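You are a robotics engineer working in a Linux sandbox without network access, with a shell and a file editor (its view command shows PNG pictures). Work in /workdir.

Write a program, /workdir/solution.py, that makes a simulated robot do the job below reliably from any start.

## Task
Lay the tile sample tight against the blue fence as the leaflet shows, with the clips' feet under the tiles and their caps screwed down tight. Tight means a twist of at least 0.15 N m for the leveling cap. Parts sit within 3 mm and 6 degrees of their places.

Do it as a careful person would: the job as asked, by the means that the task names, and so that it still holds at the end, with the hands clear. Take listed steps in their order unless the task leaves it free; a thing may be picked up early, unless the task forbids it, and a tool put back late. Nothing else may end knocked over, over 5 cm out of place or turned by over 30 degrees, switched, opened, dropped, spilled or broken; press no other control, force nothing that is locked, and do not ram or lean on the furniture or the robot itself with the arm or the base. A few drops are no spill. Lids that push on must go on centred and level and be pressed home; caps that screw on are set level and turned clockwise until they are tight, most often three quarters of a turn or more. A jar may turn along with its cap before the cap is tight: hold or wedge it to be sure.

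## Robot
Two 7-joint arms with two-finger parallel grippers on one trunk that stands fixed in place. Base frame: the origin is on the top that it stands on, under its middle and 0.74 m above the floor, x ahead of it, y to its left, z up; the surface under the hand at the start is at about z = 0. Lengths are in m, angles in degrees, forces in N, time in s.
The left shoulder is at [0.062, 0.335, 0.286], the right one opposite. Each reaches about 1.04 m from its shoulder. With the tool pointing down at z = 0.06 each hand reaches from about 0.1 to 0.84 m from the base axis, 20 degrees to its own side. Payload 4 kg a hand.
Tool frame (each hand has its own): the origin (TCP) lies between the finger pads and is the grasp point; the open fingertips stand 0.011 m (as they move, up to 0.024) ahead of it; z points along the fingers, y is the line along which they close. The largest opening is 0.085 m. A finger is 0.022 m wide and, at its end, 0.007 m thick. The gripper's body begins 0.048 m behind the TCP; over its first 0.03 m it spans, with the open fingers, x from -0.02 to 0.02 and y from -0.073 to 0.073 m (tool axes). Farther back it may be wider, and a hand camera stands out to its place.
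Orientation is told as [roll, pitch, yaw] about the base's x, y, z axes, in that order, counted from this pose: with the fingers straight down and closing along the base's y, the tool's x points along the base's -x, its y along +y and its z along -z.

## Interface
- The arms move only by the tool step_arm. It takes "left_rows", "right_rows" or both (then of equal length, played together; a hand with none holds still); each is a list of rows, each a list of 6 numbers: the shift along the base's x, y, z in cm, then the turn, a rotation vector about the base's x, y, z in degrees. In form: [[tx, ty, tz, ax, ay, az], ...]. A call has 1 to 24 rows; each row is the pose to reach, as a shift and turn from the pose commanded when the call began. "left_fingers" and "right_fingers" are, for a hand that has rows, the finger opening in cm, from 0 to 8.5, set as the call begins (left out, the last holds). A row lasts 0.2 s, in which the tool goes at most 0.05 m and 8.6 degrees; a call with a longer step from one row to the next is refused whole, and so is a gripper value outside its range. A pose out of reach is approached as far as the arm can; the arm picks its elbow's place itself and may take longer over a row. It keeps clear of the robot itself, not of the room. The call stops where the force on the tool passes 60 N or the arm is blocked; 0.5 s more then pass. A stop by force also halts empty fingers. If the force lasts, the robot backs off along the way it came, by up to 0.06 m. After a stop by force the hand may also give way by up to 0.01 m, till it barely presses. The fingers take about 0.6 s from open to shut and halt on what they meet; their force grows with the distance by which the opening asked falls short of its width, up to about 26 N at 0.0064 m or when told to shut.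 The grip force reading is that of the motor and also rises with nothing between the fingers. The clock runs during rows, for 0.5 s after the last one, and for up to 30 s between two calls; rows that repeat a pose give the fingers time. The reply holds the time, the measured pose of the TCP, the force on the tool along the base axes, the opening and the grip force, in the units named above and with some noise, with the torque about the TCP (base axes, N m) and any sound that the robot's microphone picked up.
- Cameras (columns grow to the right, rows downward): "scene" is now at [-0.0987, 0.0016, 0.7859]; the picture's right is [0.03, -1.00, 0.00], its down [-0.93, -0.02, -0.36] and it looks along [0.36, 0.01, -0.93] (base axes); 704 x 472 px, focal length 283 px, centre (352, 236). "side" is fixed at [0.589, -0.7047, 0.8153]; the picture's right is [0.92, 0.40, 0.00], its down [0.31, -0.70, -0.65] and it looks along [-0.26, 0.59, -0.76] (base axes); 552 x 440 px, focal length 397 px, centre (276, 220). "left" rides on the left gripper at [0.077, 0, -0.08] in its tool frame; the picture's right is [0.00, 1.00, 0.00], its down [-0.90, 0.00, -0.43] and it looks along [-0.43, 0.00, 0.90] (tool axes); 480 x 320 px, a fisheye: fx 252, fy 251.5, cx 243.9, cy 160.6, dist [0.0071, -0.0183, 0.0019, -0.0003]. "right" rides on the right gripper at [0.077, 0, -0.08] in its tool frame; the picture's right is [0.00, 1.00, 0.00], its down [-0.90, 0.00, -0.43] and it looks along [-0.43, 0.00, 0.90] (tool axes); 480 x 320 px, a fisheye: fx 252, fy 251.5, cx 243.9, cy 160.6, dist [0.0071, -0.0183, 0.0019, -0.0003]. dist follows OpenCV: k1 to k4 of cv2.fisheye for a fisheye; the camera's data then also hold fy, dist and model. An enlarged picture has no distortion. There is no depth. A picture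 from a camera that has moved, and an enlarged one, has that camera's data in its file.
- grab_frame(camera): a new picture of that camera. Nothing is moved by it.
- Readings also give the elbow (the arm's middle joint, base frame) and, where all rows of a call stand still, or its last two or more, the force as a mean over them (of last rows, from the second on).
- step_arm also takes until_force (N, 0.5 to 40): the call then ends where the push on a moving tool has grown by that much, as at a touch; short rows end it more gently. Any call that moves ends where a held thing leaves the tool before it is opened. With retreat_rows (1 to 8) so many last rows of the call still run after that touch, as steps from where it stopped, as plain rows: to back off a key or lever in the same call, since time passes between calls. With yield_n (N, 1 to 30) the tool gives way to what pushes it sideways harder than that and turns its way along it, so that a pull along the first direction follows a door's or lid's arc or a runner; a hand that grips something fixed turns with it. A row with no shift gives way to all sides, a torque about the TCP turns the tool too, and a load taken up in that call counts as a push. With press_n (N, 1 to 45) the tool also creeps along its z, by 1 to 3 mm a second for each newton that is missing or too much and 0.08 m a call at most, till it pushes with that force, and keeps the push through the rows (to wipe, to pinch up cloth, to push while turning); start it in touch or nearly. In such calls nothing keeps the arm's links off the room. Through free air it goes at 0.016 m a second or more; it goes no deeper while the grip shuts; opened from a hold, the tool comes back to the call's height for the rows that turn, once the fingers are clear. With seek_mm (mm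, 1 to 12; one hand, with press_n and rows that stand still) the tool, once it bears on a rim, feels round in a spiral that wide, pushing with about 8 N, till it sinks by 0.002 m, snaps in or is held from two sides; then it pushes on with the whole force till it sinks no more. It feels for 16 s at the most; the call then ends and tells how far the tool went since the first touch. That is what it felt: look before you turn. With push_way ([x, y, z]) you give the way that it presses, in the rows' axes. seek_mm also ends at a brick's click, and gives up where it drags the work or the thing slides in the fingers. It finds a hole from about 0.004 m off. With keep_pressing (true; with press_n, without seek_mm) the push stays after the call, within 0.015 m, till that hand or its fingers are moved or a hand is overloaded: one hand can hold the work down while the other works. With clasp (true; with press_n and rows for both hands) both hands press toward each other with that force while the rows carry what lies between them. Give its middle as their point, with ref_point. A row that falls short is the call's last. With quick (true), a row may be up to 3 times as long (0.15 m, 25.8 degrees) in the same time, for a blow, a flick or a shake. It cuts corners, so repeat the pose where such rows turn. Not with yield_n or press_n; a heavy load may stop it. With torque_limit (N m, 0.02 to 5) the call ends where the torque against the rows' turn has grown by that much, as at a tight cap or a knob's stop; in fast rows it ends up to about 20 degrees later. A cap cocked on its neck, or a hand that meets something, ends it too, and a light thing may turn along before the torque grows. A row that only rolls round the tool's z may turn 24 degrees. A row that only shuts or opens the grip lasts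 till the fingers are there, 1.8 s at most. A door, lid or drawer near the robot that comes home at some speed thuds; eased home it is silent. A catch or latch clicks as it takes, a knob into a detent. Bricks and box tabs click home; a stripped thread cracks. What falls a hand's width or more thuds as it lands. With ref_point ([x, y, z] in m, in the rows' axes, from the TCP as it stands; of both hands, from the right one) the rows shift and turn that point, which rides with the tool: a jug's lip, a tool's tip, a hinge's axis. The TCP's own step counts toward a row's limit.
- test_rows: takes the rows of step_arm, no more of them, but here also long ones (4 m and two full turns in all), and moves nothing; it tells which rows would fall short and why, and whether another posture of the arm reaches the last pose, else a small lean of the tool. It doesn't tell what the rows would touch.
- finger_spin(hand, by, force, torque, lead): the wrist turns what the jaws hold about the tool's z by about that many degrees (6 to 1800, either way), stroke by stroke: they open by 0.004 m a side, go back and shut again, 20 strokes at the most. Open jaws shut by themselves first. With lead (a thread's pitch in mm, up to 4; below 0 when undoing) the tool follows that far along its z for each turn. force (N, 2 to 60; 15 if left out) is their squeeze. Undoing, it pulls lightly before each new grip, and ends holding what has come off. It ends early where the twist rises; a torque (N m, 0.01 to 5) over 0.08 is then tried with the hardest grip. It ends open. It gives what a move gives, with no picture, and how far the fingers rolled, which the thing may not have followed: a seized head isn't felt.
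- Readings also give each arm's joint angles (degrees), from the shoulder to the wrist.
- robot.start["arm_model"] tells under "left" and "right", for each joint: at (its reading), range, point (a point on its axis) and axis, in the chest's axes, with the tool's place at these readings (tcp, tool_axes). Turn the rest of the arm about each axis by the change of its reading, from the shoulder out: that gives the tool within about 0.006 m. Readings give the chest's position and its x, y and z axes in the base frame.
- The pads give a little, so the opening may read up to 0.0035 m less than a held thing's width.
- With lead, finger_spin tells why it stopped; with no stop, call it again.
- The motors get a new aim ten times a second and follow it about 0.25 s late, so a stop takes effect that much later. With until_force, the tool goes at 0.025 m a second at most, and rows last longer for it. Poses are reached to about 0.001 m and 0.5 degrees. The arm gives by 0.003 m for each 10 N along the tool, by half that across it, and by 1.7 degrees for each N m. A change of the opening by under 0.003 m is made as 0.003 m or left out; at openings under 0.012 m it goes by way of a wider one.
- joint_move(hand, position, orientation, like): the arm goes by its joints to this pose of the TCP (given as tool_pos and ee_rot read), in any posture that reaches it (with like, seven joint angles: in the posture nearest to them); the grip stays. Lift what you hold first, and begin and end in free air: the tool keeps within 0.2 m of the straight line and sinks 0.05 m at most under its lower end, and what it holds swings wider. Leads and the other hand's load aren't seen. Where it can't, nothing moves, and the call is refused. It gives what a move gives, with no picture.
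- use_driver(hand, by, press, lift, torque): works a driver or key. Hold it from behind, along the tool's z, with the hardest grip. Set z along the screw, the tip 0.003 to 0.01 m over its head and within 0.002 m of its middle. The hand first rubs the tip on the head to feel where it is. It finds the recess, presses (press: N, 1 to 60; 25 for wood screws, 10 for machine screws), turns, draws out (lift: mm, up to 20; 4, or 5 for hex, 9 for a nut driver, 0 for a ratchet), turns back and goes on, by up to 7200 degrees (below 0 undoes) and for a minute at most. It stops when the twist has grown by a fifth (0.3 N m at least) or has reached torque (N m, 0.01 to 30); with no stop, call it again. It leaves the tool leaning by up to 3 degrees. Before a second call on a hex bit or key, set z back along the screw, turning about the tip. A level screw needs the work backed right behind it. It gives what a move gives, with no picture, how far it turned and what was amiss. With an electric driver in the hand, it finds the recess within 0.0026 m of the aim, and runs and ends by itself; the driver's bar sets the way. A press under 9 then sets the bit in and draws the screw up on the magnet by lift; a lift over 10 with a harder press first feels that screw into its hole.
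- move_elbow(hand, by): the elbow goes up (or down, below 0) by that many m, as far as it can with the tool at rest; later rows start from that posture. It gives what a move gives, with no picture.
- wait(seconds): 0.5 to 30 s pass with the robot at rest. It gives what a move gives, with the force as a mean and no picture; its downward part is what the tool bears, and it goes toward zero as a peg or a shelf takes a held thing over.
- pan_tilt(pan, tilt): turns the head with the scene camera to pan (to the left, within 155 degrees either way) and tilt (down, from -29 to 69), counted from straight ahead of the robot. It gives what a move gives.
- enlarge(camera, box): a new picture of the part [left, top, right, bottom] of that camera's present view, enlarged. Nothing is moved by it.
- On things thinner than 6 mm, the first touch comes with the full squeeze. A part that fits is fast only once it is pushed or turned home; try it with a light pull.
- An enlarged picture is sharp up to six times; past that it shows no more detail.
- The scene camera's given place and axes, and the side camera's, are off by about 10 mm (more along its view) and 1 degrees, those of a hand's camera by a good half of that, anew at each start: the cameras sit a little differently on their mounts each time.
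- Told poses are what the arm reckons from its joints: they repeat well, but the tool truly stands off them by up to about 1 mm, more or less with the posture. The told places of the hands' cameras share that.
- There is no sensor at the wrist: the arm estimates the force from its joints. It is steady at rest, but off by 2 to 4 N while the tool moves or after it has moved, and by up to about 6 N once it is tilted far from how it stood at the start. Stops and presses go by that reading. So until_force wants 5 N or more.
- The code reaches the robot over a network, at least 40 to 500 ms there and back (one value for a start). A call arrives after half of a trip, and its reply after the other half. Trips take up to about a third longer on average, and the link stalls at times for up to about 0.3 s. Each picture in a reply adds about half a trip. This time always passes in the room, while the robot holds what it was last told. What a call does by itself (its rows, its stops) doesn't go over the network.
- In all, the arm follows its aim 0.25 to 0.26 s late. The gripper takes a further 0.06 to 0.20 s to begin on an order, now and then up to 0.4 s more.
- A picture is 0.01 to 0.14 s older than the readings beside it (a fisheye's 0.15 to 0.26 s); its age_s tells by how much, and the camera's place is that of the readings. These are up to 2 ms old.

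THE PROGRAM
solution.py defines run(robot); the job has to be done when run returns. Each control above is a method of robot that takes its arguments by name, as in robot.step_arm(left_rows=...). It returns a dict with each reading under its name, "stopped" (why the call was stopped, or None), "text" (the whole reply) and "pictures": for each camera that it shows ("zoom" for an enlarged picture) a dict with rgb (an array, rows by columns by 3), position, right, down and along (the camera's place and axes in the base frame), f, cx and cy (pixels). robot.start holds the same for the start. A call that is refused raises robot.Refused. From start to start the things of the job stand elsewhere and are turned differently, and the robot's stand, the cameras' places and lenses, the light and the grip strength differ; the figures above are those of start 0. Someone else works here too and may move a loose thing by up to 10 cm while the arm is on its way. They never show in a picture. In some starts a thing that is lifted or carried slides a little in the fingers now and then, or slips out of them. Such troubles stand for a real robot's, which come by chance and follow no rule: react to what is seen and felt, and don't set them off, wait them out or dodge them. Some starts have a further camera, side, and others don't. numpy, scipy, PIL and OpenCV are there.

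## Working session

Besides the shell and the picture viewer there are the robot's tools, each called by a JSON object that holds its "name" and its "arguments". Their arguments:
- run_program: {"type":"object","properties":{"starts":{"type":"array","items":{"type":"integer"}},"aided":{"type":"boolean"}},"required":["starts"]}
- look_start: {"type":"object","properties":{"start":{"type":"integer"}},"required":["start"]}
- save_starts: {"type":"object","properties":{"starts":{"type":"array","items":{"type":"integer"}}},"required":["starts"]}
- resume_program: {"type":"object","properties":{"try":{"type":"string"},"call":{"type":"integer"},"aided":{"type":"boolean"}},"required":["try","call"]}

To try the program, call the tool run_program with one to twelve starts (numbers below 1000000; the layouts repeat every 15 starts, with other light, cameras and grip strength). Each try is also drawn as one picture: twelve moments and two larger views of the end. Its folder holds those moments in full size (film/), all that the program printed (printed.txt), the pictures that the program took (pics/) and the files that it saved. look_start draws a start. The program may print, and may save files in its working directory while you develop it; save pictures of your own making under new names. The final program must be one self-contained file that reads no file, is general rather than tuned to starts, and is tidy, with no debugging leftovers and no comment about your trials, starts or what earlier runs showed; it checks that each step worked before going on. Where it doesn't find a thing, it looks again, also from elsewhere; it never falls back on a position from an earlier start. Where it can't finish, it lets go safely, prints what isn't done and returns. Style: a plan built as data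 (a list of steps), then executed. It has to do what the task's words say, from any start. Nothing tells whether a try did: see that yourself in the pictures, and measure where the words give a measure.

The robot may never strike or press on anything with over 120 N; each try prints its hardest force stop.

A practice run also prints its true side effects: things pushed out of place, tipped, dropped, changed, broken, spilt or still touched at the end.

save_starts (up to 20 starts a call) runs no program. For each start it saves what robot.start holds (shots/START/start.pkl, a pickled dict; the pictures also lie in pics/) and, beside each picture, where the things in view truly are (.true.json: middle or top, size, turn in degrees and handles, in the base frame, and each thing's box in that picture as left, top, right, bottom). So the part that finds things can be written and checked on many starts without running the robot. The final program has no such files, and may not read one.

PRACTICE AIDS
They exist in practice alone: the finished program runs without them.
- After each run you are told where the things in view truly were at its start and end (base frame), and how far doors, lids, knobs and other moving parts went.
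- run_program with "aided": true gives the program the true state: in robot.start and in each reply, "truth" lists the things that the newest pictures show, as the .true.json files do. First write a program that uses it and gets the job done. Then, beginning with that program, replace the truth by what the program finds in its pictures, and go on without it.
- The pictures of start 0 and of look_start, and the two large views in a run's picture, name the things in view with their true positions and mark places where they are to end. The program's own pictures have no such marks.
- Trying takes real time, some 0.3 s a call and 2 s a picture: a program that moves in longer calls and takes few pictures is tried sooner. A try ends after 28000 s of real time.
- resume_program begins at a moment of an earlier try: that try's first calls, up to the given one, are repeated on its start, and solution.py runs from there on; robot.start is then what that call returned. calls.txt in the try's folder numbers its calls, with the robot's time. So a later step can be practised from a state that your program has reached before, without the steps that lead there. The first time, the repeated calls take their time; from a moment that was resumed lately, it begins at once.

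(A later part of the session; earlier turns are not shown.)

```bash
cd /workdir; cat src/60_handling.py
```

```text
# --------------------------------------------------------------------------- taking and carrying

STROKE = 230.0              # one turn of the wrist on a cap
STAND_OFF = 0.006           # fingers that are to push a tile come down this far from it
PUSHING_GAPS = (WIDE_OPEN, 0.020)       # for a tile's long side and for its end
CLIP_RUN = 0.024            # a clip is set down this far out from its place
LYING = 100.0               # how far a clip or cap on its side is tipped
SAFE_LEAN = {CLIP: 14.0, CAP: 25.0}     # let go at this lean, it rights itself
TIME_TO_GRIP = 4.0          # seconds from the last look at a part till the fingers have it
MOST_LEAN = 48.0            # of the tool, as it sets a part down

# Where a toppled part can be pinched: a point, the width there, and whether along the part's axis.
HOLDS = {CLIP: [*(((0, 0, z), CLIP.width, False) for z in (0.024, 0.030, 0.036)),
                *(((x, 0, 0.00115), 0.0023, True) for x in (-0.018, 0.018))],
         CAP: [*(((0, 0, z), CAP.width, False) for z in (0.018, 0.022)),
               ((0, 0, 0.002), 0.0352, False), ((0, 0, 0.014), 0.028, True)]}


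@dataclass(eq=False)
class Grip:
    """A way to hold a part."""
    pose: np.ndarray        # of the tool, in the part's frame
    width: float
    opening: float
    drawback: float


def slant(grip):
    """The angle between the tool's pose on a part and a plain grip from above."""
    return np.degrees(np.arccos(np.clip(-grip[..., 2, 2], -1, 1)))


def leaning_pad(gap, tilt):
    """The tool's pose, leaning about the line of closing, and points on a finger's pad in that pose."""
    pose, tip = turn(y=tilt) @ DOWN, fingertip(gap)
    return pose, apply(pose, filled((-0.011, 0.011), (0, 0), (tip - 0.037, tip), 0.001))


def grip_pose(kind, yaw, tilt, offset=0.0):
    """The tool's pose that brings the pads onto an upright part."""
    pose, pad = leaning_pad(kind.width, tilt)
    z = max(kind.grip_height - pad[:, 2].mean(), kind.collar - pad[:, 2].min())
    touching = pad[pad[:, 2] + z < kind.size[2]]
    return turn(z=yaw) @ shift(offset - touching[:, 0].mean(), 0, z) @ pose


def upright_grips(kind):
    tilts = (0, 12, -12, 24, -24, 34, -34, 44, -44)
    if kind.is_tile:
        ways = itertools.product((90, -90), tilts, (0, 0.015, -0.015, 0.03, -0.03), (0, 0.009))
    else:
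        ways = itertools.product(range(0, 360, 15), tilts, [0], (0, 0.009))
    return [Grip(grip_pose(kind, yaw, tilt, offset), kind.width, kind.opening - narrower,
                 (tilt / 25) ** 2 + abs(tilt) / 40 + 30 * abs(offset) + 50 * narrower
                 + 0.4 * abs(np.sin(np.radians(yaw))) * (kind is CLIP))
            for yaw, tilt, offset, narrower in ways]


GRIPS = {kind: upright_grips(kind) for kind in KINDS}


def rests(kind, grip, gap, spare=0.0):
    """Yields the poses in which a grip lets a part be set on the table: upright, leaning, on its side."""
    about, hand = np.cross(-grip[:3, 2], UP), apply(grip, extremes(gap))
    for angle in [0.0] if kind.is_tile else [0.0, SAFE_LEAN[kind] / 2, SAFE_LEAN[kind], LYING]:
        pose = kind.grounded(turn(*about / max(np.linalg.norm(about), 1e-9) * angle))
        if kind.is_tile or lean(pose @ grip) < MOST_LEAN and apply(pose, hand)[:, 2].min() > spare - 0.001:
            yield pose


def toppled_grips(part):
    """Yields the grips on a clip or cap that lies on its side or its head. Those that can right it are best."""
    kind, axis, on_head = part.kind, part.pose[:3, 2], part.pose[2, 2] < -0.8
    surface, ground = np.vstack([kind.hull, kind.cloud]), apply(part.pose, kind.hull)[:, 2].min()
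    for (point, width, lengthwise), tilt in itertools.product(HOLDS[kind], range(-56, 57, 8)):
        if on_head:
            lines = [] if lengthwise else apply(placed(part.pose, 0), lathe((1.0, 0.0), sides=12))
        else:
            lines = np.outer([1, -1], axis if lengthwise else np.cross(UP, axis))
        hold, (pose, pad) = shift(*apply(part.pose, point)), leaning_pad(width, tilt)
        depths = {min(depth, hold[2, 3] - ground - 0.0015) for depth in (0.010, 0.0055, 0.003)}
        for closing, depth in itertools.product(lines, (d for d in depths if d > 0.002)):
            hold[:3, :3] = Rotation.align_vectors([closing, UP], [[0, 1, 0], UP], [1e6, 1])[0].as_matrix()
            z = -depth - pad[:, 2].min()
            grip = inv(part.pose) @ hold @ shift(-pad[abs(pad[:, 2] + z) < 0.001, 0].mean(), 0, z) @ pose
            points = apply(inv(grip), surface)
            if box_distance(points[abs(points[:, 1]) > width / 2 + 0.0015], hand_boxes(width)).min(initial=1) < 0.002:
                continue
            onward = min(((lean(rest @ grip) / 25) ** 2 + lean(rest) / 6 for rest in rests(kind, grip, width, 0.002)),
                         default=np.inf)
            for room in (0.020, 0.011):
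                yield Grip(grip, width, width + room, (tilt / 25) ** 2 + onward + 0.004 / depth + 0.01 / room)


def grips_on(part):
    if part.stands:
        return GRIPS[part.kind]
    if part.kind.is_tile or part.pose[2, 2] > 0.8:
        return [replace(grip, pose=shift(z=up) @ grip.pose, drawback=grip.drawback + 300 * up)
                for grip in GRIPS[part.kind] for up in (0.0, 0.0025, 0.005)]
    return list(toppled_grips(part))


def pushing_poses(gap):
    """Tool poses that touch a tile's edge with the fingers' sides, each with its drawback.

    Their frame lies under the middle of that edge, with x pointing away from the tile."""
    for yaw, tilt in itertools.product((0, 180), (0, 12, -12, 24, -24, 34, -34)):
        pose, pad = leaning_pad(gap, tilt)
        pose, pad = turn(z=yaw) @ pose, apply(turn(z=yaw), pad)
        z = 0.003 - pad[:, 2].min()
        yield shift(-pad[pad[:, 2] + z <= GREEN.size[2], 0].min(), 0, z) @ pose, (tilt / 20) ** 2 + abs(tilt) / 30


def letting_go(kind):
    """The opening that lets a part go."""
    return kind.width + (0.007 if kind.is_tile else 0.011)


def landings(place):
    """Where a part may be set down on its way to its place, as (pose on the board, drawback) pairs."""
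    if place.kind is CAP:
        return [(flat(place.x, place.y, THREAD_START, yaw), 0.0) for yaw in range(0, 360, 15)]
    shifts = [(CLIP_RUN, 0.0)] if place.kind is CLIP else [(x, 0.004) for x in (0.016, 0.023, 0.030, 0.036)]
    return [(shift(x, y) @ place.pose @ turn(z=yaw), 5 * x) for x, y in shifts for yaw in (0, 180)]


def circling(pose, axis, angle, step=22.0, sink=0.0):
    """The poses that turn the tool round the plumb line through a point. Only a plain roll may be fast."""
    rolls = lean(pose) < 2.0 and np.linalg.norm(pose[:2, 3] - axis[:2]) < 0.002
    n = int(np.ceil(abs(angle) / (step if rolls else min(step, 8.0))))
    return [shift(*axis[:2], -sink * i / n) @ turn(z=angle * i / n) @ shift(*-axis[:2]) @ pose for i in range(1, n + 1)]


def stroke_strain(side, poses):
    """How far each pose is from having the wrist wound up for a clockwise stroke."""
    return abs(Posture(side, poses).joints[:, 6] + SIDES[side] * STROKE / 2) / 20


@dataclass
class Grasp:
    arm: Arm
    part: Part
    grip: Grip
    direct: bool            # whether the part can go to its place in this grip

    @property
    def pose(self):
        return self.part.pose @ self.grip.pose

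    @property
    def way_out(self):
        return -self.pose[:3, 2] if self.part.stands else UP

    def above(self, height):
        return raised(self.pose, height, self.grip.opening, way=self.way_out)


class Handler(Bench):
    """Takes parts from the table and carries them."""

    def landing_costs(self, arm, place, grips):
        """For each tool pose on the part (rows), the cost of each landing (columns)."""
        poses, drawbacks = zip(*landings(place))
        tools = arm.board @ np.array(poses)[None] @ np.array(grips)[:, None]
        costs = Posture(arm.side, tools).strain + (stroke_strain(arm.side, tools) if place.kind is CAP else 0)
        return costs.reshape(len(grips), -1) + drawbacks

    def landing(self, arm, place, grip):
        """The part's best free landing in this grip, or None."""
        costs = self.landing_costs(arm, place, [grip])[0]
        obstacles, gap = self.obstacles(arm), letting_go(place.kind)
        for i in np.argsort(costs)[:min(8, np.isfinite(costs).sum())]:
            pose = arm.board @ landings(place)[i][0]
            if place.kind is CAP:
                free = self.can_screw(arm, place, pose @ grip)
            else:
                run = shift(*(arm.board @ place.pose - pose)[:3, 3] * (place.kind is CLIP))
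                free = obstacles.can_descend(pose @ grip, gap) and obstacles.room([run @ pose @ grip], gap) >= 0
            if free:
                return pose
        return None

    def can_screw(self, arm, place, pose):
        """Whether the hand can come down on a cap in this pose and make a whole stroke from it."""
        obstacles, gap = self.obstacles(arm, [place, Place(CLIP, place.x, place.y, BED_TOP)]), letting_go(CAP)
        path = circling(pose, apply(arm.board, place.pose[:3, 3]), -STROKE)
        return Posture(arm.side, path).is_smooth() and obstacles.can_descend(pose, gap) and obstacles.room(path, gap) >= 0

    def choose(self, parts, place=None):
        """The easiest way to take one of these parts, or None. One that brings it to the place comes first."""
        options = []
        for part in parts:
            grips = grips_on(part)
            poses, drawbacks = np.reshape([g.pose for g in grips], (-1, 4, 4)), [g.drawback for g in grips]
            for arm in self.arms if grips else []:
                costs = self.effort(arm, part.pose @ poses) + drawbacks
                options += [(cost + 3.5, Grasp(arm, part, grip, False)) for cost, grip in zip(costs, grips)]
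                if place:
                    costs += self.landing_costs(arm, place, poses).min(1)
                    options += [(cost, Grasp(arm, part, grip, True)) for cost, grip in zip(costs, grips)
                                if slant(grip.pose) < (13 if part.kind is CAP else 25)]
        obstacles = functools.cache(lambda arm, part: self.obstacles(arm, [part]))
        can_land = functools.cache(lambda arm, grip: self.landing(arm, place, grip.pose) is not None)
        for _, grasp in sorted((o for o in options if np.isfinite(o[0])), key=lambda option: option[0]):
            if (obstacles(grasp.arm, grasp.part).can_descend(grasp.pose, grasp.grip.opening, grasp.way_out)
                    and (not grasp.direct or can_land(grasp.arm, grasp.grip))):
                return grasp
        return None

    def shove(self, arm, pose, gap, way, distance, back=0.005):
        """Comes down beside a tile, pushes it along `way` with the fingers' sides, and backs off."""
        self.travel(arm, shift(z=0.012) @ pose, gap)
        if arm.lower(arm.pose[2, 3] - pose[2, 3]) > 0.003:
            raise Setback("the fingers came down on a tile")
        arm.bear(way * (distance - way @ (arm.pose - pose)[:3, 3]), 0.003, until_force=22)
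        arm.bear(way * -back, 0.005)

    def rakes(self, part):
        """Yields the free ways to push a loose tile to where a hand can take it."""
        kind, options = part.kind, []
        for yaw, distance in itertools.product((0, 90, 180, 270), (0.04, 0.08, 0.12)):
            edge = part.pose @ turn(z=yaw) @ shift(kind.size[yaw // 90 % 2] / 2 + STAND_OFF)
            gap, way = PUSHING_GAPS[yaw // 90 % 2], -edge[:3, 0]
            ends = shift(*way * distance) @ part.pose @ np.array([g.pose for g in GRIPS[kind] if g.drawback < 0.01])
            after = min(Posture(arm.side, ends).strain.min() for arm in self.arms)
            options += [(after + 3 * distance + drawback, arm, edge @ pose, gap, way, distance, ends)
                        for arm in self.arms for pose, drawback in pushing_poses(gap)]
        obstacles = functools.cache(lambda arm: self.obstacles(arm, [part]))
        for arm, pose, gap, way, distance, ends in self.by_ease(options):
            path = straight(pose, shift(*way * (distance + STAND_OFF)) @ pose, 0.015)
            swept = np.vstack([part.cloud + way * d for d in spread(0.01, distance, 0.01)])
            if (obstacles(arm).tree.query(swept)[0].min() > 0.008 and within(self.outline_of_table(), swept).min() > 0
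                    and not on_board(self.board, swept)
                    and obstacles(arm).can_descend(pose, gap) and Posture(arm.side, path).is_smooth()
                    and obstacles(arm).room(path, gap) >= 0
                    and any(obstacles(other).can_descend(end, kind.opening) for other in self.arms for end in ends)):
                yield arm, pose, gap, way, distance

    def rake(self, part):
        """Pushes a tile that no hand can take to where one can. False if there is no way to."""
        for confirmed in (False, True):
            arm, pose, gap, way, distance = next(self.rakes(part), [None] * 5) if part.kind.is_tile else [None] * 5
            if arm is None:
                return confirmed
            if not confirmed:
                self.travel(arm, raised(pose, HOVER + 0.02, gap, way=-pose[:3, 2]), gap)
                if part not in self.look(arm, part):
                    raise self.lose(part, "is no longer where it was")
        self.shove(arm, pose, gap, way, distance + STAND_OFF)
        part.pose = shift(*way * distance) @ part.pose
        arm.rise()
        return True

    def approach(self, place):
        """Brings a hand over a part for this place, and returns the grasp that its camera confirms."""
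        kind, seen, looker = place.kind, [], None
        for _ in range(10):
            if place in self.laid:
                raise Setback(f"the {kind.name} is at its place already")
            parts = [part for part in self.loose if part.kind is kind and part.stands]
            grasp = self.choose(parts, place)
            if grasp is None:
                if not (self.tidy() or any(self.rake(part) for part in parts)):
                    self.search(kind, self.count(kind) + 1)
                continue
            arm, part, hover = grasp.arm, grasp.part, grasp.above(HOVER)
            if (arm is looker and part in seen and apart(arm.pose, hover) < 0.03
                    and np.linalg.norm(turn_vector(hover @ inv(arm.pose))) < 35):
                return grasp
            self.travel(arm, hover, grasp.grip.opening)
            seen, looker = self.look(arm, part), arm
            if part not in seen:
                self.loose = [other for other in self.loose if other is not part]
                self.take_stock(part.middle)
        raise Setback(f"no {kind.name} stays in sight")

    def take(self, grasp):
        """Looks at a part once more from just above it, grips it and lifts it."""
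        arm, part, kind, grip = grasp.arm, grasp.part, grasp.part.kind, grasp.grip
        hover, clear = grasp.above(HOVER), min(HOVER, part.cloud[:, 2].max() + 0.006)
        arm.way_out = grasp.way_out
        arm.follow(straight(arm.pose, hover) + straight(hover, grasp.above(clear), 0.02), grip.opening)
        arm.wait_till(part.time - TIME_TO_GRIP)
        view = arm.close_view(part).without(p for p in self.parts(arm.board) if p.kind is kind and p is not part)
        part.advance(view.time)
        doubt = 0.004 if part.drift is None else 0.008
        result = fit([view], kind, part.pose, doubt=doubt)
        if result.agreement < 0.45 or apart(result.pose, part.pose) > 1.25 * doubt:
            raise self.lose(part, "is no longer where it was")
        part.pose = placed(part.pose, result.pose[:3, 3]) if kind is CAP and lean(part.pose) < 30 else result.pose
        part.advance(view.time + TIME_TO_GRIP)
        if apart(arm.pose, grasp.above(clear)) > 0.001:
            arm.settle(grasp.above(clear))
        if arm.lower(arm.pose[2, 3] - grasp.pose[2, 3]) > 0.003:
            raise self.lose(part, "has something beside it that the fingers met")
        arm.wait_till(part.time - 0.5)
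        part.advance(arm.time + 0.5)
        hold = inv(part.pose) @ arm.pose
        arm.fingers(0)
        if abs(arm.gap - grip.width) > min(0.003, grip.width / 2):
            raise self.lose(part, "isn't between the fingers as it should be")
        closing = hold[:3, 1]       # along this line the fingers have centred it
        arm.load = Load(kind, shift(*closing * (closing @ (grip.pose - hold)[:3, 3])) @ hold, arm.gap)
        self.loose.remove(part)
        arm.rise()

    def fetch(self, place):
        """Takes a part in a grip that can bring it to this place. Returns the arm and the landing."""
        for _ in range(3):
            grasp = self.approach(place)
            self.take(grasp)
            landing = self.landing(grasp.arm, place, grasp.arm.load.grip) if grasp.direct else None
            if landing is not None:
                return grasp.arm, landing
            self.put_aside(grasp.arm)
        raise Setback(f"no grip brings the {place.kind.name} to its place")

    def carry(self, arm, pose, aside=0.0):
        """Carries the load to above a pose and measures how it lies in the hand. Returns the picture."""
        load = arm.load
        hover = raised(pose @ load.grip, CRUISE, arm.gap, load)
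        self.travel(arm, shift(*-aside * hover[:3, 0] * [1, 1, 0]) @ hover)
        held = arm.held()
        view = arm.close_view(held)
        if load.kind is CAP:
            self.hide_laid(view, arm, [CAP])
        x, y, z = view.carrier[:3, :3].T
        spins = load.kind is CLIP       # it turns easily about its stem

        def fitted(slide, pitch):
            freedoms = [np.r_[slide * x, 0, 0, 0], np.r_[0.0007 * y, 0, 0, 0], np.r_[slide * z / 2, 0, 0, 0],
                        np.r_[0, 0, 0, pitch * y], np.r_[0, 0, 0, 16.0 * spins * held.pose[:3, 2]]]
            return fit([view], load.kind, held.pose, np.array(freedoms), doubt=0.003 + max(slide, 0.003 * spins))

        firm, slid = fitted(0.0006, 0.3), fitted(0.006, 8.0)
        result = slid if slid.agreement > firm.agreement + 0.15 else firm
        if result.agreement < 0.6:
            raise Askew(f"the {load.kind.name} lies askew in the hand")
        load.grip = inv(result.pose) @ view.carrier
        if load.kind is CAP and slant(load.grip) < 2.5:
            load.grip = turn(*-tipping(load.grip @ DOWN)) @ load.grip
        return view

    def set_down(self, arm, pose, clearance):
        """Lowers the load to a pose from `clearance` above it. Returns how much higher it came to rest."""
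        arm.settle(shift(z=clearance) @ pose @ arm.load.grip)
        beyond = 0.004 if arm.load.kind.is_tile else 0.001      # a tile's height in the hand shows less well
        return arm.lower(clearance + beyond) - beyond

    def free_spots(self, arm, rest):
        """Yields poses on the table for the load, resting in this way, in which it is easy to take again."""
        kind, grip, place = arm.load.kind, arm.load.grip, self.next_place(arm.load.kind)
        if lean(rest) < 45:
            plain = [g for g in GRIPS[kind] if g.drawback < 0.01][::12 if kind is CAP else 1]
            takers = [(other, g.pose, g.opening) for other in self.arms for g in plain
                      if self.landing(other, place, g.pose) is not None]
        else:
            best = sorted(toppled_grips(Part(kind, rest)), key=lambda g: g.drawback)[:12]
            takers = [(other, rest @ g.pose, g.opening) for other in self.arms for g in best]
        points = [p for p in filled((0.08, 0.60), (-0.52, 0.52), (0, 0), 0.04)
                  if within(self.outline_of_table(), p) > 0.07 + kind.size[1] / 2 and not on_board(self.board, p, 0.03)]
        spots = np.array([flat(*p, yaw) for p in points for yaw in range(0, 360, 30)])
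        onward = [Posture(other.side, spots @ pose).strain + 0.3 * (other is not arm) for other, pose, _ in takers]
        costs = self.effort(arm, spots @ rest @ grip) + np.min(onward, axis=0, initial=9.0)
        obstacles = {other: self.obstacles(other) for other in self.arms}
        runs = spread(0, 0.12 * (kind is CLIP and lean(rest) > 45), 0.03)       # on its side it may creep on
        for spot in spots[np.argsort(costs)[:np.isfinite(costs).sum()]]:
            cloud = np.vstack([apply(spot @ rest @ shift(z=run), kind.cloud) for run in runs])
            cloud[:, 2] = np.maximum(cloud[:, 2], 0)
            if (obstacles[arm].tree.query(cloud)[0].min() > 0.025 and not on_board(self.board, cloud, 0.015)
                    and within(self.outline_of_table(), cloud).min() > 0.03
                    and obstacles[arm].can_descend(shift(z=0.002) @ spot @ rest @ grip, arm.gap + 0.018)
                    and (not takers or any(obstacles[other].can_descend(spot @ pose, opening + 0.01)
                                           for other, pose, opening in takers))):
                yield spot @ rest

    def put_aside(self, arm):
        """Sets the load down on a free spot of the table, upright if the grip allows it."""
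        load, sure = arm.load, True
        for _ in range(3):
            spot = next((spot for rest in rests(load.kind, load.grip, arm.gap)
                         for spot in self.free_spots(arm, rest)), None)
            if spot is None:
                raise Trouble(f"there is no free spot for the {load.kind.name}")
            before = load.grip
            try:
                self.carry(arm, spot)
            except Askew:
                sure = False
            if np.linalg.norm(turn_vector(load.grip @ inv(before))) < 4:
                break
        sure &= abs(self.set_down(arm, spot, 0.025)) < 0.004
        arm.release(min(0.085, arm.gap + 0.018))
        if sure and spot[2, 2] > 0.9999:
            self.loose.append(Part(load.kind, spot))
            return arm.rise()
        self.missing.append(Part(load.kind, spot))
        arm.rise()
        self.find_missing()

    def meet(self, part):
        """A way to take a stray part, or None. One that is on the move is met where it will be."""
        now = max(arm.time for arm in self.arms)
        for delay in (0,) if part.drift is None else (22, 34, 46, 58):
            part.advance(now + delay)
            grasp = self.choose([part])
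            if grasp or part.drift is None:
                return grasp
        part.advance(now)
        raise self.lose(part, "is on the move where no hand can take it")

    def tidy(self):
        """Takes the parts that lie toppled or on something, and stands them on the table. True if it took any."""
        for turns in range(8):
            strays = sorted((p for p in self.loose if not p.stands), key=lambda p: (p.drift is None, -p.middle[2]))
            grasp = next(filter(None, map(self.meet, strays)), None)
            if grasp is None:
                return turns > 0
            self.travel(grasp.arm, grasp.above(HOVER), grasp.grip.opening)
            self.take(grasp)
            self.put_aside(grasp.arm)
        raise Setback("a part doesn't come to stand")
```

```bash
cd /workdir; cat src/70_job.py src/80_run.py
```

```text
# -------------------------------------------------------------------------------------- the job

GENTLE, FIRM = 0.0025, 0.007        # how far a push aims past the place of a loose and of a clamped tile
SEATED = 0.001                      # a tile counts as tight against the fence within this
JOINT_PLAY = 0.0003                 # and within this much more for each joint between
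TOLERANCE = 0.0025
NEARLY_DOWN = TILE_TOP + 0.003      # caps are run down to here before any is tightened
SNUG, TIGHT, SURELY_TIGHT = 0.10, 0.15, 0.25        # N m, as the arm feels them


class Job(Handler):
    """The steps of the job. Each of them may be tried again after a setback."""

    def __init__(self, robot):
        super().__init__(robot)
        self.done = []          # the steps that are done and still hold

    def survey(self):
        for pan in (0, 25, -25):
            with contextlib.suppress(Setback):
                self.overview(pan)
                break
        else:
            raise Trouble("the board is not to be found")
        for arm in self.arms:
            if arm.board is None:
                self.calibrate(arm)
        self.note_parts(self.overview(pan), apply(self.board, BOARD_MIDDLE), 0.7)

    # Tiles

    def tiles(self):
        return [place for place in self.laid if place.kind.is_tile]

    def misfit(self, place):
        """How far a laid part's farthest corner is out from its place, along x and along y."""
        return offsets(place, self.laid[place]).max(0)

    def lay_tile(self, place):
        if place not in self.laid:
            arm, landing = self.fetch(place)
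            self.carry(arm, landing)
            if not self.obstacles(arm).can_descend(landing @ arm.load.grip, arm.gap):
                raise Askew(f"the {place.kind.name} has slid too far in the hand")
            if self.set_down(arm, landing, 0.014) > 0.004:
                raise Setback(f"the {place.kind.name} came to rest on something")
            arm.release(letting_go(place.kind))
            self.laid[place] = inv(arm.board) @ landing
            arm.rise()
        else:
            self.inspect_tiles([place])
        self.seat([place])

    def push(self, place, axis, overshoot):
        """Pushes a laid tile toward the back fence (axis 0) or the side fence (axis 1)."""
        now, gap = self.laid[place], PUSHING_GAPS[axis]
        edge = now[:3, 3].copy()
        edge[axis] = apply(now, corners(place.kind.bounds))[:, axis].max() + STAND_OFF
        distance = edge[axis] - place.pose[axis, 3] - place.kind.size[axis] / 2
        options = [(drawback, arm, arm.board @ flat(*edge, 90 * axis) @ pose)
                   for arm in self.arms for pose, drawback in pushing_poses(gap)]
        obstacles = functools.cache(lambda arm: self.obstacles(arm, [place]))
        for arm, pose in self.by_ease(options):
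            way = -arm.board[:3, axis]
            if all(obstacles(arm).can_descend(shift(*way * d) @ pose, gap) for d in (0, distance)):
                self.shove(arm, pose, gap, way, distance + overshoot, overshoot + 0.003)
                self.laid[place] = placed(turn(z=heading(now) - wrap(heading(now), 180)),
                                          np.where(np.arange(3) == axis, place.pose[:3, 3], now[:3, 3]))
                return
        raise Setback(f"no hand can push the {place.kind.name}")

    def inspect_tiles(self, places):
        middle = np.mean([self.laid[place][:3, 3] for place in places], axis=0)
        height = 0.10 if len(places) == 1 else 0.15
        for attempt in range(3):
            arm = self.view_point(apply(self.board, middle), height + 0.03 * attempt,
                                  yaws=heading(self.board) + np.array([0, 180]))
            view = arm.picture()
            self.hide_laid(view, arm, [CLIP, CAP])
            places = [p for p in places if not self.measure(p, view, arm) or self.misfit(p).min() < -TOLERANCE]
            if not places:
                return
        raise self.lose(places[0], "doesn't show where it was laid")

    def seat(self, places):
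        """Pushes tiles into the fence's corner till they lie tight. Their poses must be up to date."""
        for attempt in range(4):
            limit = SEATED + 0.0003 * attempt
            last_row = [tile for tile in self.tiles() if tile.x == max(t.x for t in self.tiles())]
            out = [place for place in places if self.misfit(place)[0] > limit + JOINT_PLAY * ROWS.index(place.x)]
            pushes = [(tile, 0) for tile in last_row if tile in out or any(p not in last_row for p in out)]
            for row in sorted({place.x for place in places if self.misfit(place)[1] > limit}):
                pushes.append((max((tile for tile in self.tiles() if tile.x == row), key=lambda t: t.y), 1))
            if not pushes:
                return
            clamped = any(place.kind is CAP for place in self.laid)
            for tile, axis in pushes:
                self.push(tile, axis, FIRM + 0.0015 * attempt if clamped else GENTLE)
            self.inspect_tiles(places)
        if any(self.misfit(place).max() > TOLERANCE for place in places):
            raise Setback("the tiles don't come to lie tight against the fence")

    def true_up(self):
        self.inspect_tiles(self.tiles())
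        self.seat(self.tiles())

    # Clips

    def set_clip(self, place):
        if any(tile.x > place.x and abs(tile.y - place.y) < tile.kind.size[1] / 2 for tile in self.tiles()):
            return      # tiles on both sides hold it in its place
        if place not in self.laid:
            self.slide_clip(self.stand_clip(place), place)
        for _ in range(3):
            arm, grip = self.inspect_clip(place)
            if self.misfit(place)[0] < 0.002:
                return
            arm.settle(shift(z=0.032) @ arm.board @ self.laid[place] @ grip)
            if arm.lower(0.032) > 0.004:
                raise Setback("the fingers came down on the clip")
            self.slide_clip(arm, place)
        raise Setback("the clip's foot doesn't go under the tile")

    def stand_clip(self, place):
        """Stands a clip in its channel, short of the tile. Returns the arm, whose open fingers are round it."""
        arm, landing = self.fetch(place)
        self.carry(arm, landing)
        for offset, yaw in ((0, 0), (0.0009, 0), (-0.0009, 0), (0.0018, 0), (-0.0018, 0), (0, 3), (0, -3)):
            pose = shift(*arm.board[:3, 1] * offset) @ landing @ turn(z=yaw)
            if self.set_down(arm, pose, 0.007 if offset or yaw else 0.016) < (RIB_TOP - BED_TOP) / 2:
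                arm.bear([0, 0, 0.0005])
                arm.release(letting_go(CLIP))       # so that it stands flat
                self.laid[place] = shift(CLIP_RUN) @ place.pose
                return arm
            arm.bear([0, 0, 0.004], 0.004)
        raise Setback("the clip's foot doesn't drop into its channel")

    def slide_clip(self, arm, place):
        arm.fingers(0)
        arm.bear(arm.board[:3, 0] * (0.0004 - self.misfit(place)[0]), 0.003, until_force=15)
        self.laid[place] = place.pose
        arm.fingers(letting_go(CLIP))
        arm.rise()

    def inspect_clip(self, place):
        """Measures how a clip stands in its channel, from where a hand could grip it. Returns arm and grip."""
        options = [(grip.drawback, arm, arm.board @ self.laid[place] @ grip.pose, grip.pose)
                   for arm in self.arms for grip in GRIPS[CLIP] if abs(grip.pose[1, 1]) > 0.99]
        obstacles, gap = functools.cache(lambda arm: self.obstacles(arm, [place])), letting_go(CLIP)
        for arm, pose, grip in self.by_ease(options):
            if obstacles(arm).can_descend(pose, gap):
                self.travel(arm, raised(pose, CRUISE, gap), gap)
                view = arm.close_view(Part(CLIP, arm.board @ self.laid[place]))
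                if not self.measure(place, view, arm, HALF_CLIP, np.diag([0.005, 0.005, 0, 0, 0, 2])):
                    raise self.lose(place, "doesn't stand where it was put")
                return arm, grip
        raise Setback("no hand can get at the clip")

    # Caps

    def put_on_cap(self, place):
        if place not in self.laid:
            self.start_cap(place)
        arm, grip = self.reach_cap(place)
        for _ in range(10):
            arm.fingers(0)
            stopped = self.screw(arm, place, STROKE, 22.0, torque_limit=0.35)
            arm.fingers(letting_go(CAP))
            if stopped or self.laid[place][2, 3] < NEARLY_DOWN:
                break
            self.wind_back(arm, place, grip)
        arm.rise()
        if self.inspect_cap(arm, place) > NEARLY_DOWN + TOLERANCE:
            raise Setback("the cap doesn't go down its stem")

    def start_cap(self, place):
        """Sets a cap level on its stem and gives it a first turn."""
        clip = Place(CLIP, place.x, place.y, BED_TOP)
        arm, landing = self.fetch(place)
        for _ in range(3):
            view = self.carry(arm, landing, aside=0.03)
            if not self.measure(clip, view, arm, STEM, ON_A_LEVEL[:2] / 5):
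                raise Setback("the clip's stem doesn't show")
            landing = placed(landing, [*apply(arm.board, self.laid[clip][:3, 3])[:2], THREAD_START])
            arm.glide(raised(landing @ arm.load.grip, CRUISE, arm.gap, arm.load))
            if self.set_down(arm, landing, BED_TOP + CLIP.size[2] + 0.004 - THREAD_START) < 0.005:
                break
            arm.rise()
        else:
            raise Setback("the cap doesn't go over the stem")
        self.laid[place], arm.load = inv(arm.board) @ landing, None
        self.screw(arm, place, STROKE, 22.0)
        arm.fingers(letting_go(CAP))
        arm.rise()

    def inspect_cap(self, arm, place):
        """Measures a cap on its stem with the hand that is over it. Returns the height of its underside."""
        view = arm.close_view(Part(CAP, arm.board @ self.laid[place]))
        if not self.measure(place, view, arm, CAP, ANY_WAY[:3] / 2):
            raise self.lose(place, "doesn't show on its stem")
        return self.laid[place][2, 3]

    def reach_cap(self, place):
        """Brings open fingers round a cap on its stem, wound up for a stroke. Returns the arm and its grip."""
        options = []
        for arm in self.arms:
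            poses = [arm.board @ self.laid[place] @ grip_pose(CAP, yaw, 0) for yaw in range(0, 360, 10)]
            options += [(strain, arm, pose) for pose, strain in zip(poses, stroke_strain(arm.side, poses))]
        arm, pose = next((o for o in self.by_ease(options) if self.can_screw(o[0], place, o[1])), (None, None))
        if arm is None:
            raise Trouble("no hand can turn the cap")
        grip = inv(arm.board @ self.laid[place]) @ pose
        self.travel(arm, raised(pose, CRUISE, letting_go(CAP)), letting_go(CAP))
        self.inspect_cap(arm, place)
        clearance = CAP.size[2] - CAP.collar + 0.005
        arm.settle(shift(z=clearance) @ arm.board @ self.laid[place] @ grip)
        if arm.lower(clearance) > 0.004:
            raise Setback("the fingers came down on the cap")
        return arm, grip

    def screw(self, arm, place, angle, step, **limit):
        """Turns a gripped cap clockwise, following its thread. True if the limit ends the turn."""
        axis, top = apply(arm.board, self.laid[place][:3, 3]), arm.pose[2, 3]
        sink = (PITCH + 0.001) * angle / 360
        stopped = arm.play(circling(arm.aim, axis, -angle, step, sink), arm.aim, **limit)
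        height = max(TILE_TOP, self.laid[place][2, 3] - np.clip(top - arm.pose[2, 3], 0, PITCH * angle / 360))
        self.laid[place] = placed(self.laid[place], [*self.laid[place][:2, 3], height])
        return stopped

    def wind_back(self, arm, place, grip):
        """Turns the open hand back round a cap, to where a stroke begins."""
        home = arm.board @ self.laid[place] @ grip
        turned = (heading(home) - heading(arm.pose)) % 360
        path = circling(home, apply(arm.board, self.laid[place][:3, 3]), -turned)
        arm.follow(path[::-1] + [home])

    def tighten(self, place):
        """Turns a cap till the twist that goes as the fingers open shows it to be tight."""
        self.true_up()
        arm, grip = self.reach_cap(place)
        twists = [0.0] * 3
        for _ in range(70):
            turned = (heading(arm.board @ self.laid[place] @ grip) - heading(arm.pose) + 10) % 360 - 10
            if turned > STROKE - 30:
                self.wind_back(arm, place, grip)
                turned = 0
            arm.fingers(0)
            if twists[-1] < SNUG and twists[-2] < TIGHT:
                self.screw(arm, place, min(60.0, STROKE - turned), 2.5, torque_limit=TIGHT)
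            # A stop by torque lets the hand spring back, so the last turn is always a plain one.
            self.screw(arm, place, 2.0 if twists[-1] > SURELY_TIGHT else 3.0, 1.5)
            held = arm.twist
            arm.fingers(letting_go(CAP))
            twists.append(held - arm.twist)
            # Weak fingers slip round the cap before they reach the full margin.
            slipping = sum(twist > SNUG for twist in twists) > 18
            if min(twists[-3:]) > TIGHT and (np.mean(twists[-3:]) > SURELY_TIGHT or slipping):
                break
        else:
            raise Setback("the cap doesn't get tight")
        arm.rise()
        if self.inspect_cap(arm, place) > TILE_TOP + TOLERANCE:
            raise Setback("the cap is stuck short of the tiles")

    def finish(self):
        self.true_up()
        for arm in self.arms:
            self.park(arm)

    # Setbacks

    def recover(self):
        """Leaves both hands empty and off the work, and puts right what has fallen."""
        self.let_go()
        if any(on_board(self.board, part.cloud, 0.1) for part in self.missing):
            safe = [None, *(place for place in self.laid if place.kind is CAP)]
            self.done = [step for step in self.done if step.place in safe]
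        self.find_missing()
        self.tidy()

    def let_go(self):
        for arm in self.arms:
            if arm.dropped:
                self.missing.append(arm.dropped)
                arm.dropped = None
            arm.aim = arm.pose
            if arm.load:
                arm.rise()
                self.put_aside(arm)
            elif not arm.parked:
                arm.fingers(min(0.085, arm.gap + 0.01))
                arm.rise()




# ------------------------------------------------------------------------------------- the plan

@dataclass(eq=False)
class Step:
    text: str
    action: object
    place: Place = None


def each(places, text, action):
    return [Step(text.format(n), action, place) for n, place in enumerate(places, 1)]


PLAN = [
    Step("look over the table", Job.survey),
    *each(FIRST_ROW, "lay green tile {} of the first row", Job.lay_tile),
    *each(FIRST_CLIPS, "slide clip {} under the first row", Job.set_clip),
    *each(MIDDLE_ROW, "lay the cream tile", Job.lay_tile),
    *each(LAST_CLIPS, "slide clip {} under the cream tile", Job.set_clip),
    *each(LAST_ROW, "lay green tile {} of the last row", Job.lay_tile),
    *each(CAPS, "put on cap {} and run it down", Job.put_on_cap),
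    *each(CAPS, "screw cap {} tight", Job.tighten),
    Step("check the sample and clear the hands", Job.finish),
]
MOST_SETBACKS = 8       # in one step


def steps_left(job):
    return [step for step in PLAN if step not in job.done]


def carry_out(job, step):
    step.action(job, *[step.place] * (step.place is not None))
    job.done.append(step)


def work(job):
    """Does the steps in their order. After a setback it puts things right, which may undo earlier steps."""
    setbacks, upset = collections.Counter(), False
    while steps_left(job):
        step = steps_left(job)[0]
        try:
            if upset:
                job.recover()
                upset = False
            else:
                carry_out(job, step)
        except (Setback, job.robot.Refused) as setback:
            print(f'Setback in "{step.text}": {setback}.')
            setbacks[step] += 1
            upset = True
            if setbacks[step] > MOST_SETBACKS:
                raise Trouble("it went wrong too often") from setback


def give_up(job, reason):
    """Says what isn't done, and leaves the hands empty and out of the way."""
    print(f"Giving up: {reason}.")
    print("Not done: " + "; ".join(step.text for step in steps_left(job)) + ".")
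        job.let_go()
    for arm in job.arms:
            if arm.load:
                arm.lower(arm.held().cloud[:, 2].min())
                arm.release(min(0.085, arm.gap + 0.01))
            job.park(arm)


def run(robot):
    job = Job(robot)
    try:
        work(job)
    except Exception as reason:
        give_up(job, reason)
    else:
        print("The sample is laid and its caps are tight.")
```

```bash
cd /workdir; cat dev/wrap.py; ls dev; ls runs | tail -12; ls runs/035_start21; cat dev/lib.py
```

```text
# ======================= development wrapper =======================
import pickle, copyreg, traceback, time, io
RESUME = None
STOP_AT = None
INJECT = None
_KN = {'short green floor tile': 'green tile', 'long cream floor tile': 'cream tile', 'leveling clip': 'clip', 'leveling cap': 'cap'}
def _kind(i): return (*KINDS, STEM, HALF_CLIP)[i]
copyreg.pickle(Kind, lambda k: (_kind, ([x is k for x in (*KINDS, STEM, HALF_CLIP)].index(True),)))
class _Log:
    views = []; fits = []; truth = None; f = None; calls = 0; t = 0
def _where():
    return '>'.join(f.name for f in traceback.extract_stack() if f.name not in ('run', 'call', '_where', '<module>', 'carry_out', 'play', '<lambda>', 'main', '_fit', '<genexpr>', '_init', 'work', '_recover', '_examine', '_take', '_screwlog', '_fing', '_insp') and 'solution' in f.filename)
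def _tr(*a):
    _Log.f.write(' '.join(str(x) for x in a) + '\n'); _Log.f.flush()
class Spy:
    def __init__(s, robot): s.robot = robot; s.start = robot.start; s.Refused = robot.Refused
    def __getattr__(s, name):
        def call(**kw):
            try: r = getattr(s.robot, name)(**kw)
            except s.Refused as e:
                _tr('REFUSED', name, _where(), e); raise
            _Log.calls += 1; _Log.t = r.get('time_s', _Log.t)
            if r.get('truth'): _Log.truth = r['truth']
            h = 'left' if 'left_rows' in kw or kw.get('hand') == 'left' else 'right'
            o = {k: v for k, v in kw.items() if not k.endswith('_rows')}
            if name == 'test_rows':
                if 'every row' not in r['text']: _tr(_Log.calls, name, h, _where(), r['text'][:300].replace('\n', ' '))
            elif h + '_tool_pos' in r and name != 'pan_tilt':
                _tr(_Log.calls, f'{_Log.t:.0f}s', h[0].upper(), _where().replace('>_follow', ''), len(kw.get(h + '_rows', [])), o or '', r[h + '_tool_pos'], r[h + '_ee_rot'], 'F', r[h + '_force'], 'Tz', r[h + '_torque'][2], 'g', r[h + '_finger_gap'], 'q', np.round(r[h + '_joint angles']).astype(int).tolist(), r['stopped'] or '', [l for l in r['text'].split('\n') if 'sound' in l.lower() or 'thud' in l or 'click' in l or 'crack' in l] or '')
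            else: _tr(_Log.calls, name, _where(), o)
            return r
        return call
_init0 = View.__init__
def _init(self, picture, *a):
    _init0(self, picture, *a); self.call = _Log.calls
    if picture is not getattr(_Log, 'lens', None) and not any(picture is x for x in _Log.lenses):
        _Log.views.append(dict(call=_Log.calls, where=_where(), view=self, truth=_Log.truth, png=cv2.imencode('.png', picture['rgb'])[1]))
View.__init__ = _init
_fit0 = fit
def fit(views, kind, pose, *a, **k):
    r = _fit0(views, kind, pose, *a, **k); w = _where()
    if ('find_parts' not in w or r.good) and 'checked' not in w and 'find_lying' not in w:
        _Log.fits.append((views[0].call, (*KINDS, STEM, HALF_CLIP).index(kind), pose, r.pose, r.agreement, r.in_sight, a, k))
    if 'find_parts' not in w and 'locate' not in w and 'find_lying' not in w:
        m = apply(r.pose, kind.middle); e = ''
        T = [t for t in (_Log.truth or []) if _KN.get(t['name']) == kind.name]
        if T:
            t = min(T, key=lambda t: np.linalg.norm(t['centre'] - m)); e = f"err {np.round((m - t['centre']) * 1000, 1).tolist()} yaw {wrap(heading(r.pose) - t['yaw'] - 90, 180):.1f} tilt {lean(r.pose):.1f}/{t['tilt']}"
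        _tr('    fit', kind.name, f'agree {r.agreement:.2f} sight {r.in_sight:.2f} moved', np.round((m - apply(pose, kind.middle)) * 1000, 1).tolist(), np.round(turn_vector(r.pose @ inv(pose)), 1).tolist(), e)
    return r
def _flush():
    for e in _Log.views:
        if not isinstance(e['view'], dict):
            v = e['view']; e['view'] = {k: x for k, x in v.__dict__.items() if k not in ('rgb', 'maps', 'clear')}; e['clear'] = cv2.imencode('.png', v.clear.astype(np.uint8))[1]
    pickle.dump((_Log.views, _Log.fits), open('log.pkl', 'wb'))
class _P(pickle.Pickler):
    def persistent_id(s, o):
        if isinstance(o, Spy): return 'robot'
        if isinstance(o, Kind): return str((*KINDS, STEM, HALF_CLIP).index(o))
        if isinstance(o, Step): return 'step ' + str(PLAN.index(o))
        if isinstance(o, Place): return 'place ' + str(PLACES.index(o))
        if isinstance(o, type) and o.__name__ in globals() and globals()[o.__name__] is o and o.__module__ == Kind.__module__: return 'class ' + o.__name__
def _save(job, text, upset):
    with open(f'state_{_Log.calls}.pkl', 'wb') as f: _P(f).dump((_Log.calls, upset, job.__dict__))
    _tr(f'===== {text} call {_Log.calls} t {_Log.t:.0f} real {time.time() - _Log.t0:.0f}')
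def _show(p): return (p.kind.name[:2], np.round(p.middle, 3).tolist(), *([] if p.stands else [round(np.degrees(np.arccos(np.clip(p.pose[2, 2], -1, 1))))]))
_carry0 = carry_out
def carry_out(job, step):
    n = PLAN.index(step)
    if _Log.upset: _Log.upset = False; raise Setback('resumed')
    _save(job, f'step {n} {step.text}', False)
    if n == STOP_AT: raise SystemExit
    try: return _carry0(job, step)
    finally:
        _tr('   laid', [(p.kind.name[:2], np.round(((v - p.pose)[:3, 3]) * 1000, 1).tolist(), round(float(wrap(heading(v), p.kind.period)), 1)) for p, v in job.laid.items()][-(13 if n > 9 else 2):], 'loose', [_show(p) for p in job.loose])
        if n == 0: _tr('   boards', [(np.round(a.board[:2, 3], 4).tolist(), round(heading(a.board), 2), np.round(a.mount[:3, 3], 4).tolist(), np.round(turn_vector(a.mount), 2).tolist(), a.table_colour.tolist()) for a in job.arms if a.board is not None])
_screw0 = Job.screw
def _screwlog(job, arm, place, angle, step, **k):
    r = _screw0(job, arm, place, angle, step, **k); _Log.held = arm.twist if angle < 4 else None; return r
Job.screw = _screwlog
_fing0 = Arm.fingers
def _fing(arm, gap):
    _fing0(arm, gap)
    if getattr(_Log, 'held', None) is not None: _Log.twists = getattr(_Log, 'twists', []) + [round(_Log.held - arm.twist, 2)]; _Log.held = None
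Arm.fingers = _fing
_insp0 = Job.inspect_cap
def _insp(job, arm, place):
    if getattr(_Log, 'twists', None): print('twists', _Log.twists); _Log.twists = []
    return _insp0(job, arm, place)
Job.inspect_cap = _insp
_rec0 = Job.recover
def _recover(job):
    _save(job, 'recover', True); _rec0(job)
Job.recover = _recover
_ex0 = Bench.examine
def _examine(job, kind, point):
    before, laid = list(job.loose), set(job.laid); _ex0(job, kind, point)
    T = [t for t in (_Log.truth or []) if _KN.get(t['name']) == kind.name]
    t = min(T, key=lambda t: np.linalg.norm(t['centre'] - point), default=None)
    _tr('EXAMINED', _Log.calls, kind.name, np.round(point, 3).tolist(), [_show(p) for p in job.loose if p not in before], [('laid', PLACES.index(p)) for p in job.laid if p not in laid], 'truth', t and (t['centre'], t['tilt']))
Bench.examine = _examine
_take0 = Handler.take
def _take(job, g):
    _tr('TAKE', _Log.calls, g.arm.side, _show(g.part), f'lean {lean(g.pose):.0f} slant {slant(g.grip.pose):.0f} width {g.grip.width} opening {g.grip.opening:.3f} direct {g.direct}'); _take0(job, g)
Handler.take = _take
_follow0 = Arm.follow
def _follow(arm, path, gap=None):
    w = _where(); R = _Log.rng
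    if INJECT and arm.load and w.endswith('travel>_follow') and 'put_aside' not in w and _Log.drops[arm.load.kind.name] < INJECT.get(arm.load.kind.name, 0) and R.random() < .6:
        _Log.drops[arm.load.kind.name] += 1
        k = len(path) - 1 - int(len(path) * R.random() ** 2 * .9); tile = arm.load.kind.is_tile
        _follow0(arm, path[:k + 1]); load, arm.load = arm.load, None
        arm.glide(shift(*R.normal(0, .01, 2), .005) @ arm.pose @ turn(*R.normal(0, 2 if tile else 12, 2), 0))
        _tr('INJECT', _Log.calls, load.kind.name, k, len(path)); arm.fingers(arm.gap + .012); arm.load = load; arm.fingers(0)
    _follow0(arm, path, gap)
Arm.follow = _follow
_give0 = give_up
def give_up(job, reason):
    print(traceback.format_exc()); _give0(job, reason)
_print = print
def print(*a):
    _print(f'[{_Log.calls}]', *a); _tr('PRINT', _Log.calls, *a)
_run0 = run
def run(robot):
    _Log.f = open('trace.txt', 'w'); _Log.t0 = time.time(); spy = Spy(robot); _Log.lenses = list(robot.start.get('pictures', {}).values())
    _Log.upset = False; _Log.drops = collections.Counter(); _Log.rng = np.random.default_rng(int(abs(robot.start['left_tool_pos'][0]) * 1e4))
    if RESUME:
        class U(pickle.Unpickler):
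            def persistent_load(s, i):
                k, _, v = i.partition(' ')
                return spy if i == 'robot' else globals()[v] if k == 'class' else PLAN[int(v)] if k == 'step' else PLACES[int(v)] if k == 'place' else (*KINDS, STEM, HALF_CLIP)[int(i)]
        _Log.calls, _Log.upset, d = U(open(f'/workdir/runs/{RESUME[0]}/state_{RESUME[1]}.pkl', 'rb')).load()
        _Log.lenses += [a.lens for a in d['arms']]
        Job.__init__ = lambda job, r: job.__dict__.update(d); [a.__dict__.setdefault("time", 0) for a in d["arms"]]
    try: _run0(spy)
    except SystemExit: pass
    except Exception: print(traceback.format_exc())
    finally:
        _flush(); _print('calls', _Log.calls, 'sim', _Log.t, 'real', round(time.time() - _Log.t0))
M0.pkl
ba.py
base.py
boards.pkl
boards.py
cam.py
capz.py
e.py
exp1.py
exp2.py
exp3.py
exp4.py
exp5.py
fake.py
fake2.py
fix0_left.pkl
fix0_right.pkl
kin.py
lib.py
lying.py
mont.py
ortho.py
regress.py
runname.py
show.py
spin.py
sub.py
synth.py
t.py
t1.py
tr.py
truth.py
wrap.py
032_start4
033_start0
033_start10
033_start11
033_start13
033_start4
034_start7
035_start20
035_start21
035_start23
035_start25
035_start26
calls.txt
film
film.png
log.pkl
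pics
printed.txt
solution.py
state_0.pkl
state_131.pkl
state_154.pkl
state_177.pkl
state_209.pkl
state_231.pkl
state_260.pkl
state_296.pkl
state_328.pkl
state_357.pkl
state_358.pkl
state_380.pkl
state_421.pkl
state_463.pkl
state_504.pkl
state_582.pkl
state_66.pkl
state_681.pkl
state_768.pkl
state_864.pkl
state_99.pkl
trace.txt
import sys,glob,pickle,json,numpy as np,cv2
sys.path.insert(0,'/workdir/dev')
from mont import mont,lab
from truth import truth
src=''.join(open(f).read() for f in sorted(glob.glob('/workdir/src/[0-8]*.py')))
import os,tempfile; _d=tempfile.mkdtemp(); open(_d+'/sol.py','w').write(src); sys.path.insert(0,_d)
from sol import *
def tool(r,h):
    T=shift(*r[h+'_tool_pos']); T[:3,:3]=Rotation.from_euler('xyz',r[h+'_ee_rot'],degrees=True).as_matrix(); return T@DOWN
def draw(im,view,kind,pose,col=(255,0,255),k=1):
    p,_=outline(view,kind.pieces,pose,.004 if kind.is_tile else .002)
    for q in (view.project(apply(pose,p))+.5)*k-.5: cv2.circle(im,(int(np.clip(q[0],-99,9999)*8),int(np.clip(q[1],-99,9999)*8)),6,col,-1,cv2.LINE_AA,3)
def big(view,k=1): return cv2.resize(view.rgb.astype(np.uint8)[:,:,::-1].copy(),None,fx=k,fy=k,interpolation=cv2.INTER_CUBIC)
def mk(e,m=None):
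    h=e['cam']; T=tool(e['r'],h); g=e['r'][h+'_finger_gap']; v=View(e['pic'],T)
    if m: v.correct(m[0]); v.table_colour=m[2]
    v.hide([apply(T,corners(b)) for b in hand_boxes(g)[:BOXES_IN_SIGHT]])
    return v
```

```bash
cd /workdir; for s in 20 21 23 25 26; do echo == $s; grep "=====" runs/035_start$s/trace.txt | tail -6; done; cat runs/035_start21/printed.txt | tail -30
```

```text
== 20
===== step 13 put on cap 4 and run it down call 480 t 840 real 921
===== step 14 screw cap 1 tight call 520 t 923 real 1023
===== step 15 screw cap 2 tight call 597 t 1073 real 1296
===== step 16 screw cap 3 tight call 694 t 1252 real 1642
===== step 17 screw cap 4 tight call 791 t 1413 real 1935
===== step 18 check the sample and clear the hands call 908 t 1613 real 2332
== 21
===== step 13 put on cap 4 and run it down call 463 t 754 real 845
===== step 14 screw cap 1 tight call 504 t 836 real 943
===== step 15 screw cap 2 tight call 582 t 954 real 1163
===== step 16 screw cap 3 tight call 681 t 1112 real 1495
===== step 17 screw cap 4 tight call 768 t 1246 real 1746
===== step 18 check the sample and clear the hands call 864 t 1400 real 2088
== 23
===== step 13 put on cap 4 and run it down call 464 t 754 real 843
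===== step 14 screw cap 1 tight call 507 t 841 real 945
===== step 15 screw cap 2 tight call 612 t 1017 real 1269
===== step 16 screw cap 3 tight call 696 t 1166 real 1564
===== step 17 screw cap 4 tight call 749 t 1252 real 1767
===== step 18 check the sample and clear the hands call 824 t 1369 real 1974
== 25
===== step 13 put on cap 4 and run it down call 445 t 737 real 807
===== step 14 screw cap 1 tight call 499 t 834 real 928
===== step 15 screw cap 2 tight call 584 t 967 real 1145
===== step 16 screw cap 3 tight call 732 t 1228 real 1630
===== step 17 screw cap 4 tight call 828 t 1392 real 1980
===== step 18 check the sample and clear the hands call 932 t 1560 real 2364
== 26
===== step 13 put on cap 4 and run it down call 518 t 849 real 924
===== step 14 screw cap 1 tight call 561 t 936 real 1017
===== step 15 screw cap 2 tight call 650 t 1095 real 1309
===== step 16 screw cap 3 tight call 746 t 1260 real 1602
===== step 17 screw cap 4 tight call 841 t 1409 real 1901
===== step 18 check the sample and clear the hands call 911 t 1525 real 2132
[357] Setback in "put on cap 1 and run it down": the cap doesn't go down its stem.
[581] twists [0.02, -0.03, 0.08, 0.03, 0.02, 0.03, 0.02, 0.02, 0.23, 0.08, 0.21, 0.22, 0.27, 0.22, 0.39]
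[680] twists [0.02, 0.02, 0.02, 0.01, 0.03, 0.07, 0.01, 0.01, 0.07, 0.03, 0.02, -0.01, 0.04, 0.13, 0.22, 0.09, 0.25, 0.21, 0.29, 0.08, 0.07, 0.53, 0.4, 0.57]
[767] twists [0.03, 0.02, 0.02, 0.02, 0.02, 0.02, 0.02, 0.02, 0.25, 0.3, 0.38]
[863] twists [-0.02, 0.03, 0.02, 0.02, 0.01, 0.02, 0.02, 0.01, 0.02, 0.03, 0.02, 0.02, 0.07, 0.18, 0.21, 0.25, 0.26, 0.3]
[898] The sample is laid and its caps are tight.
calls 898 sim 1449.7 real 2148
```

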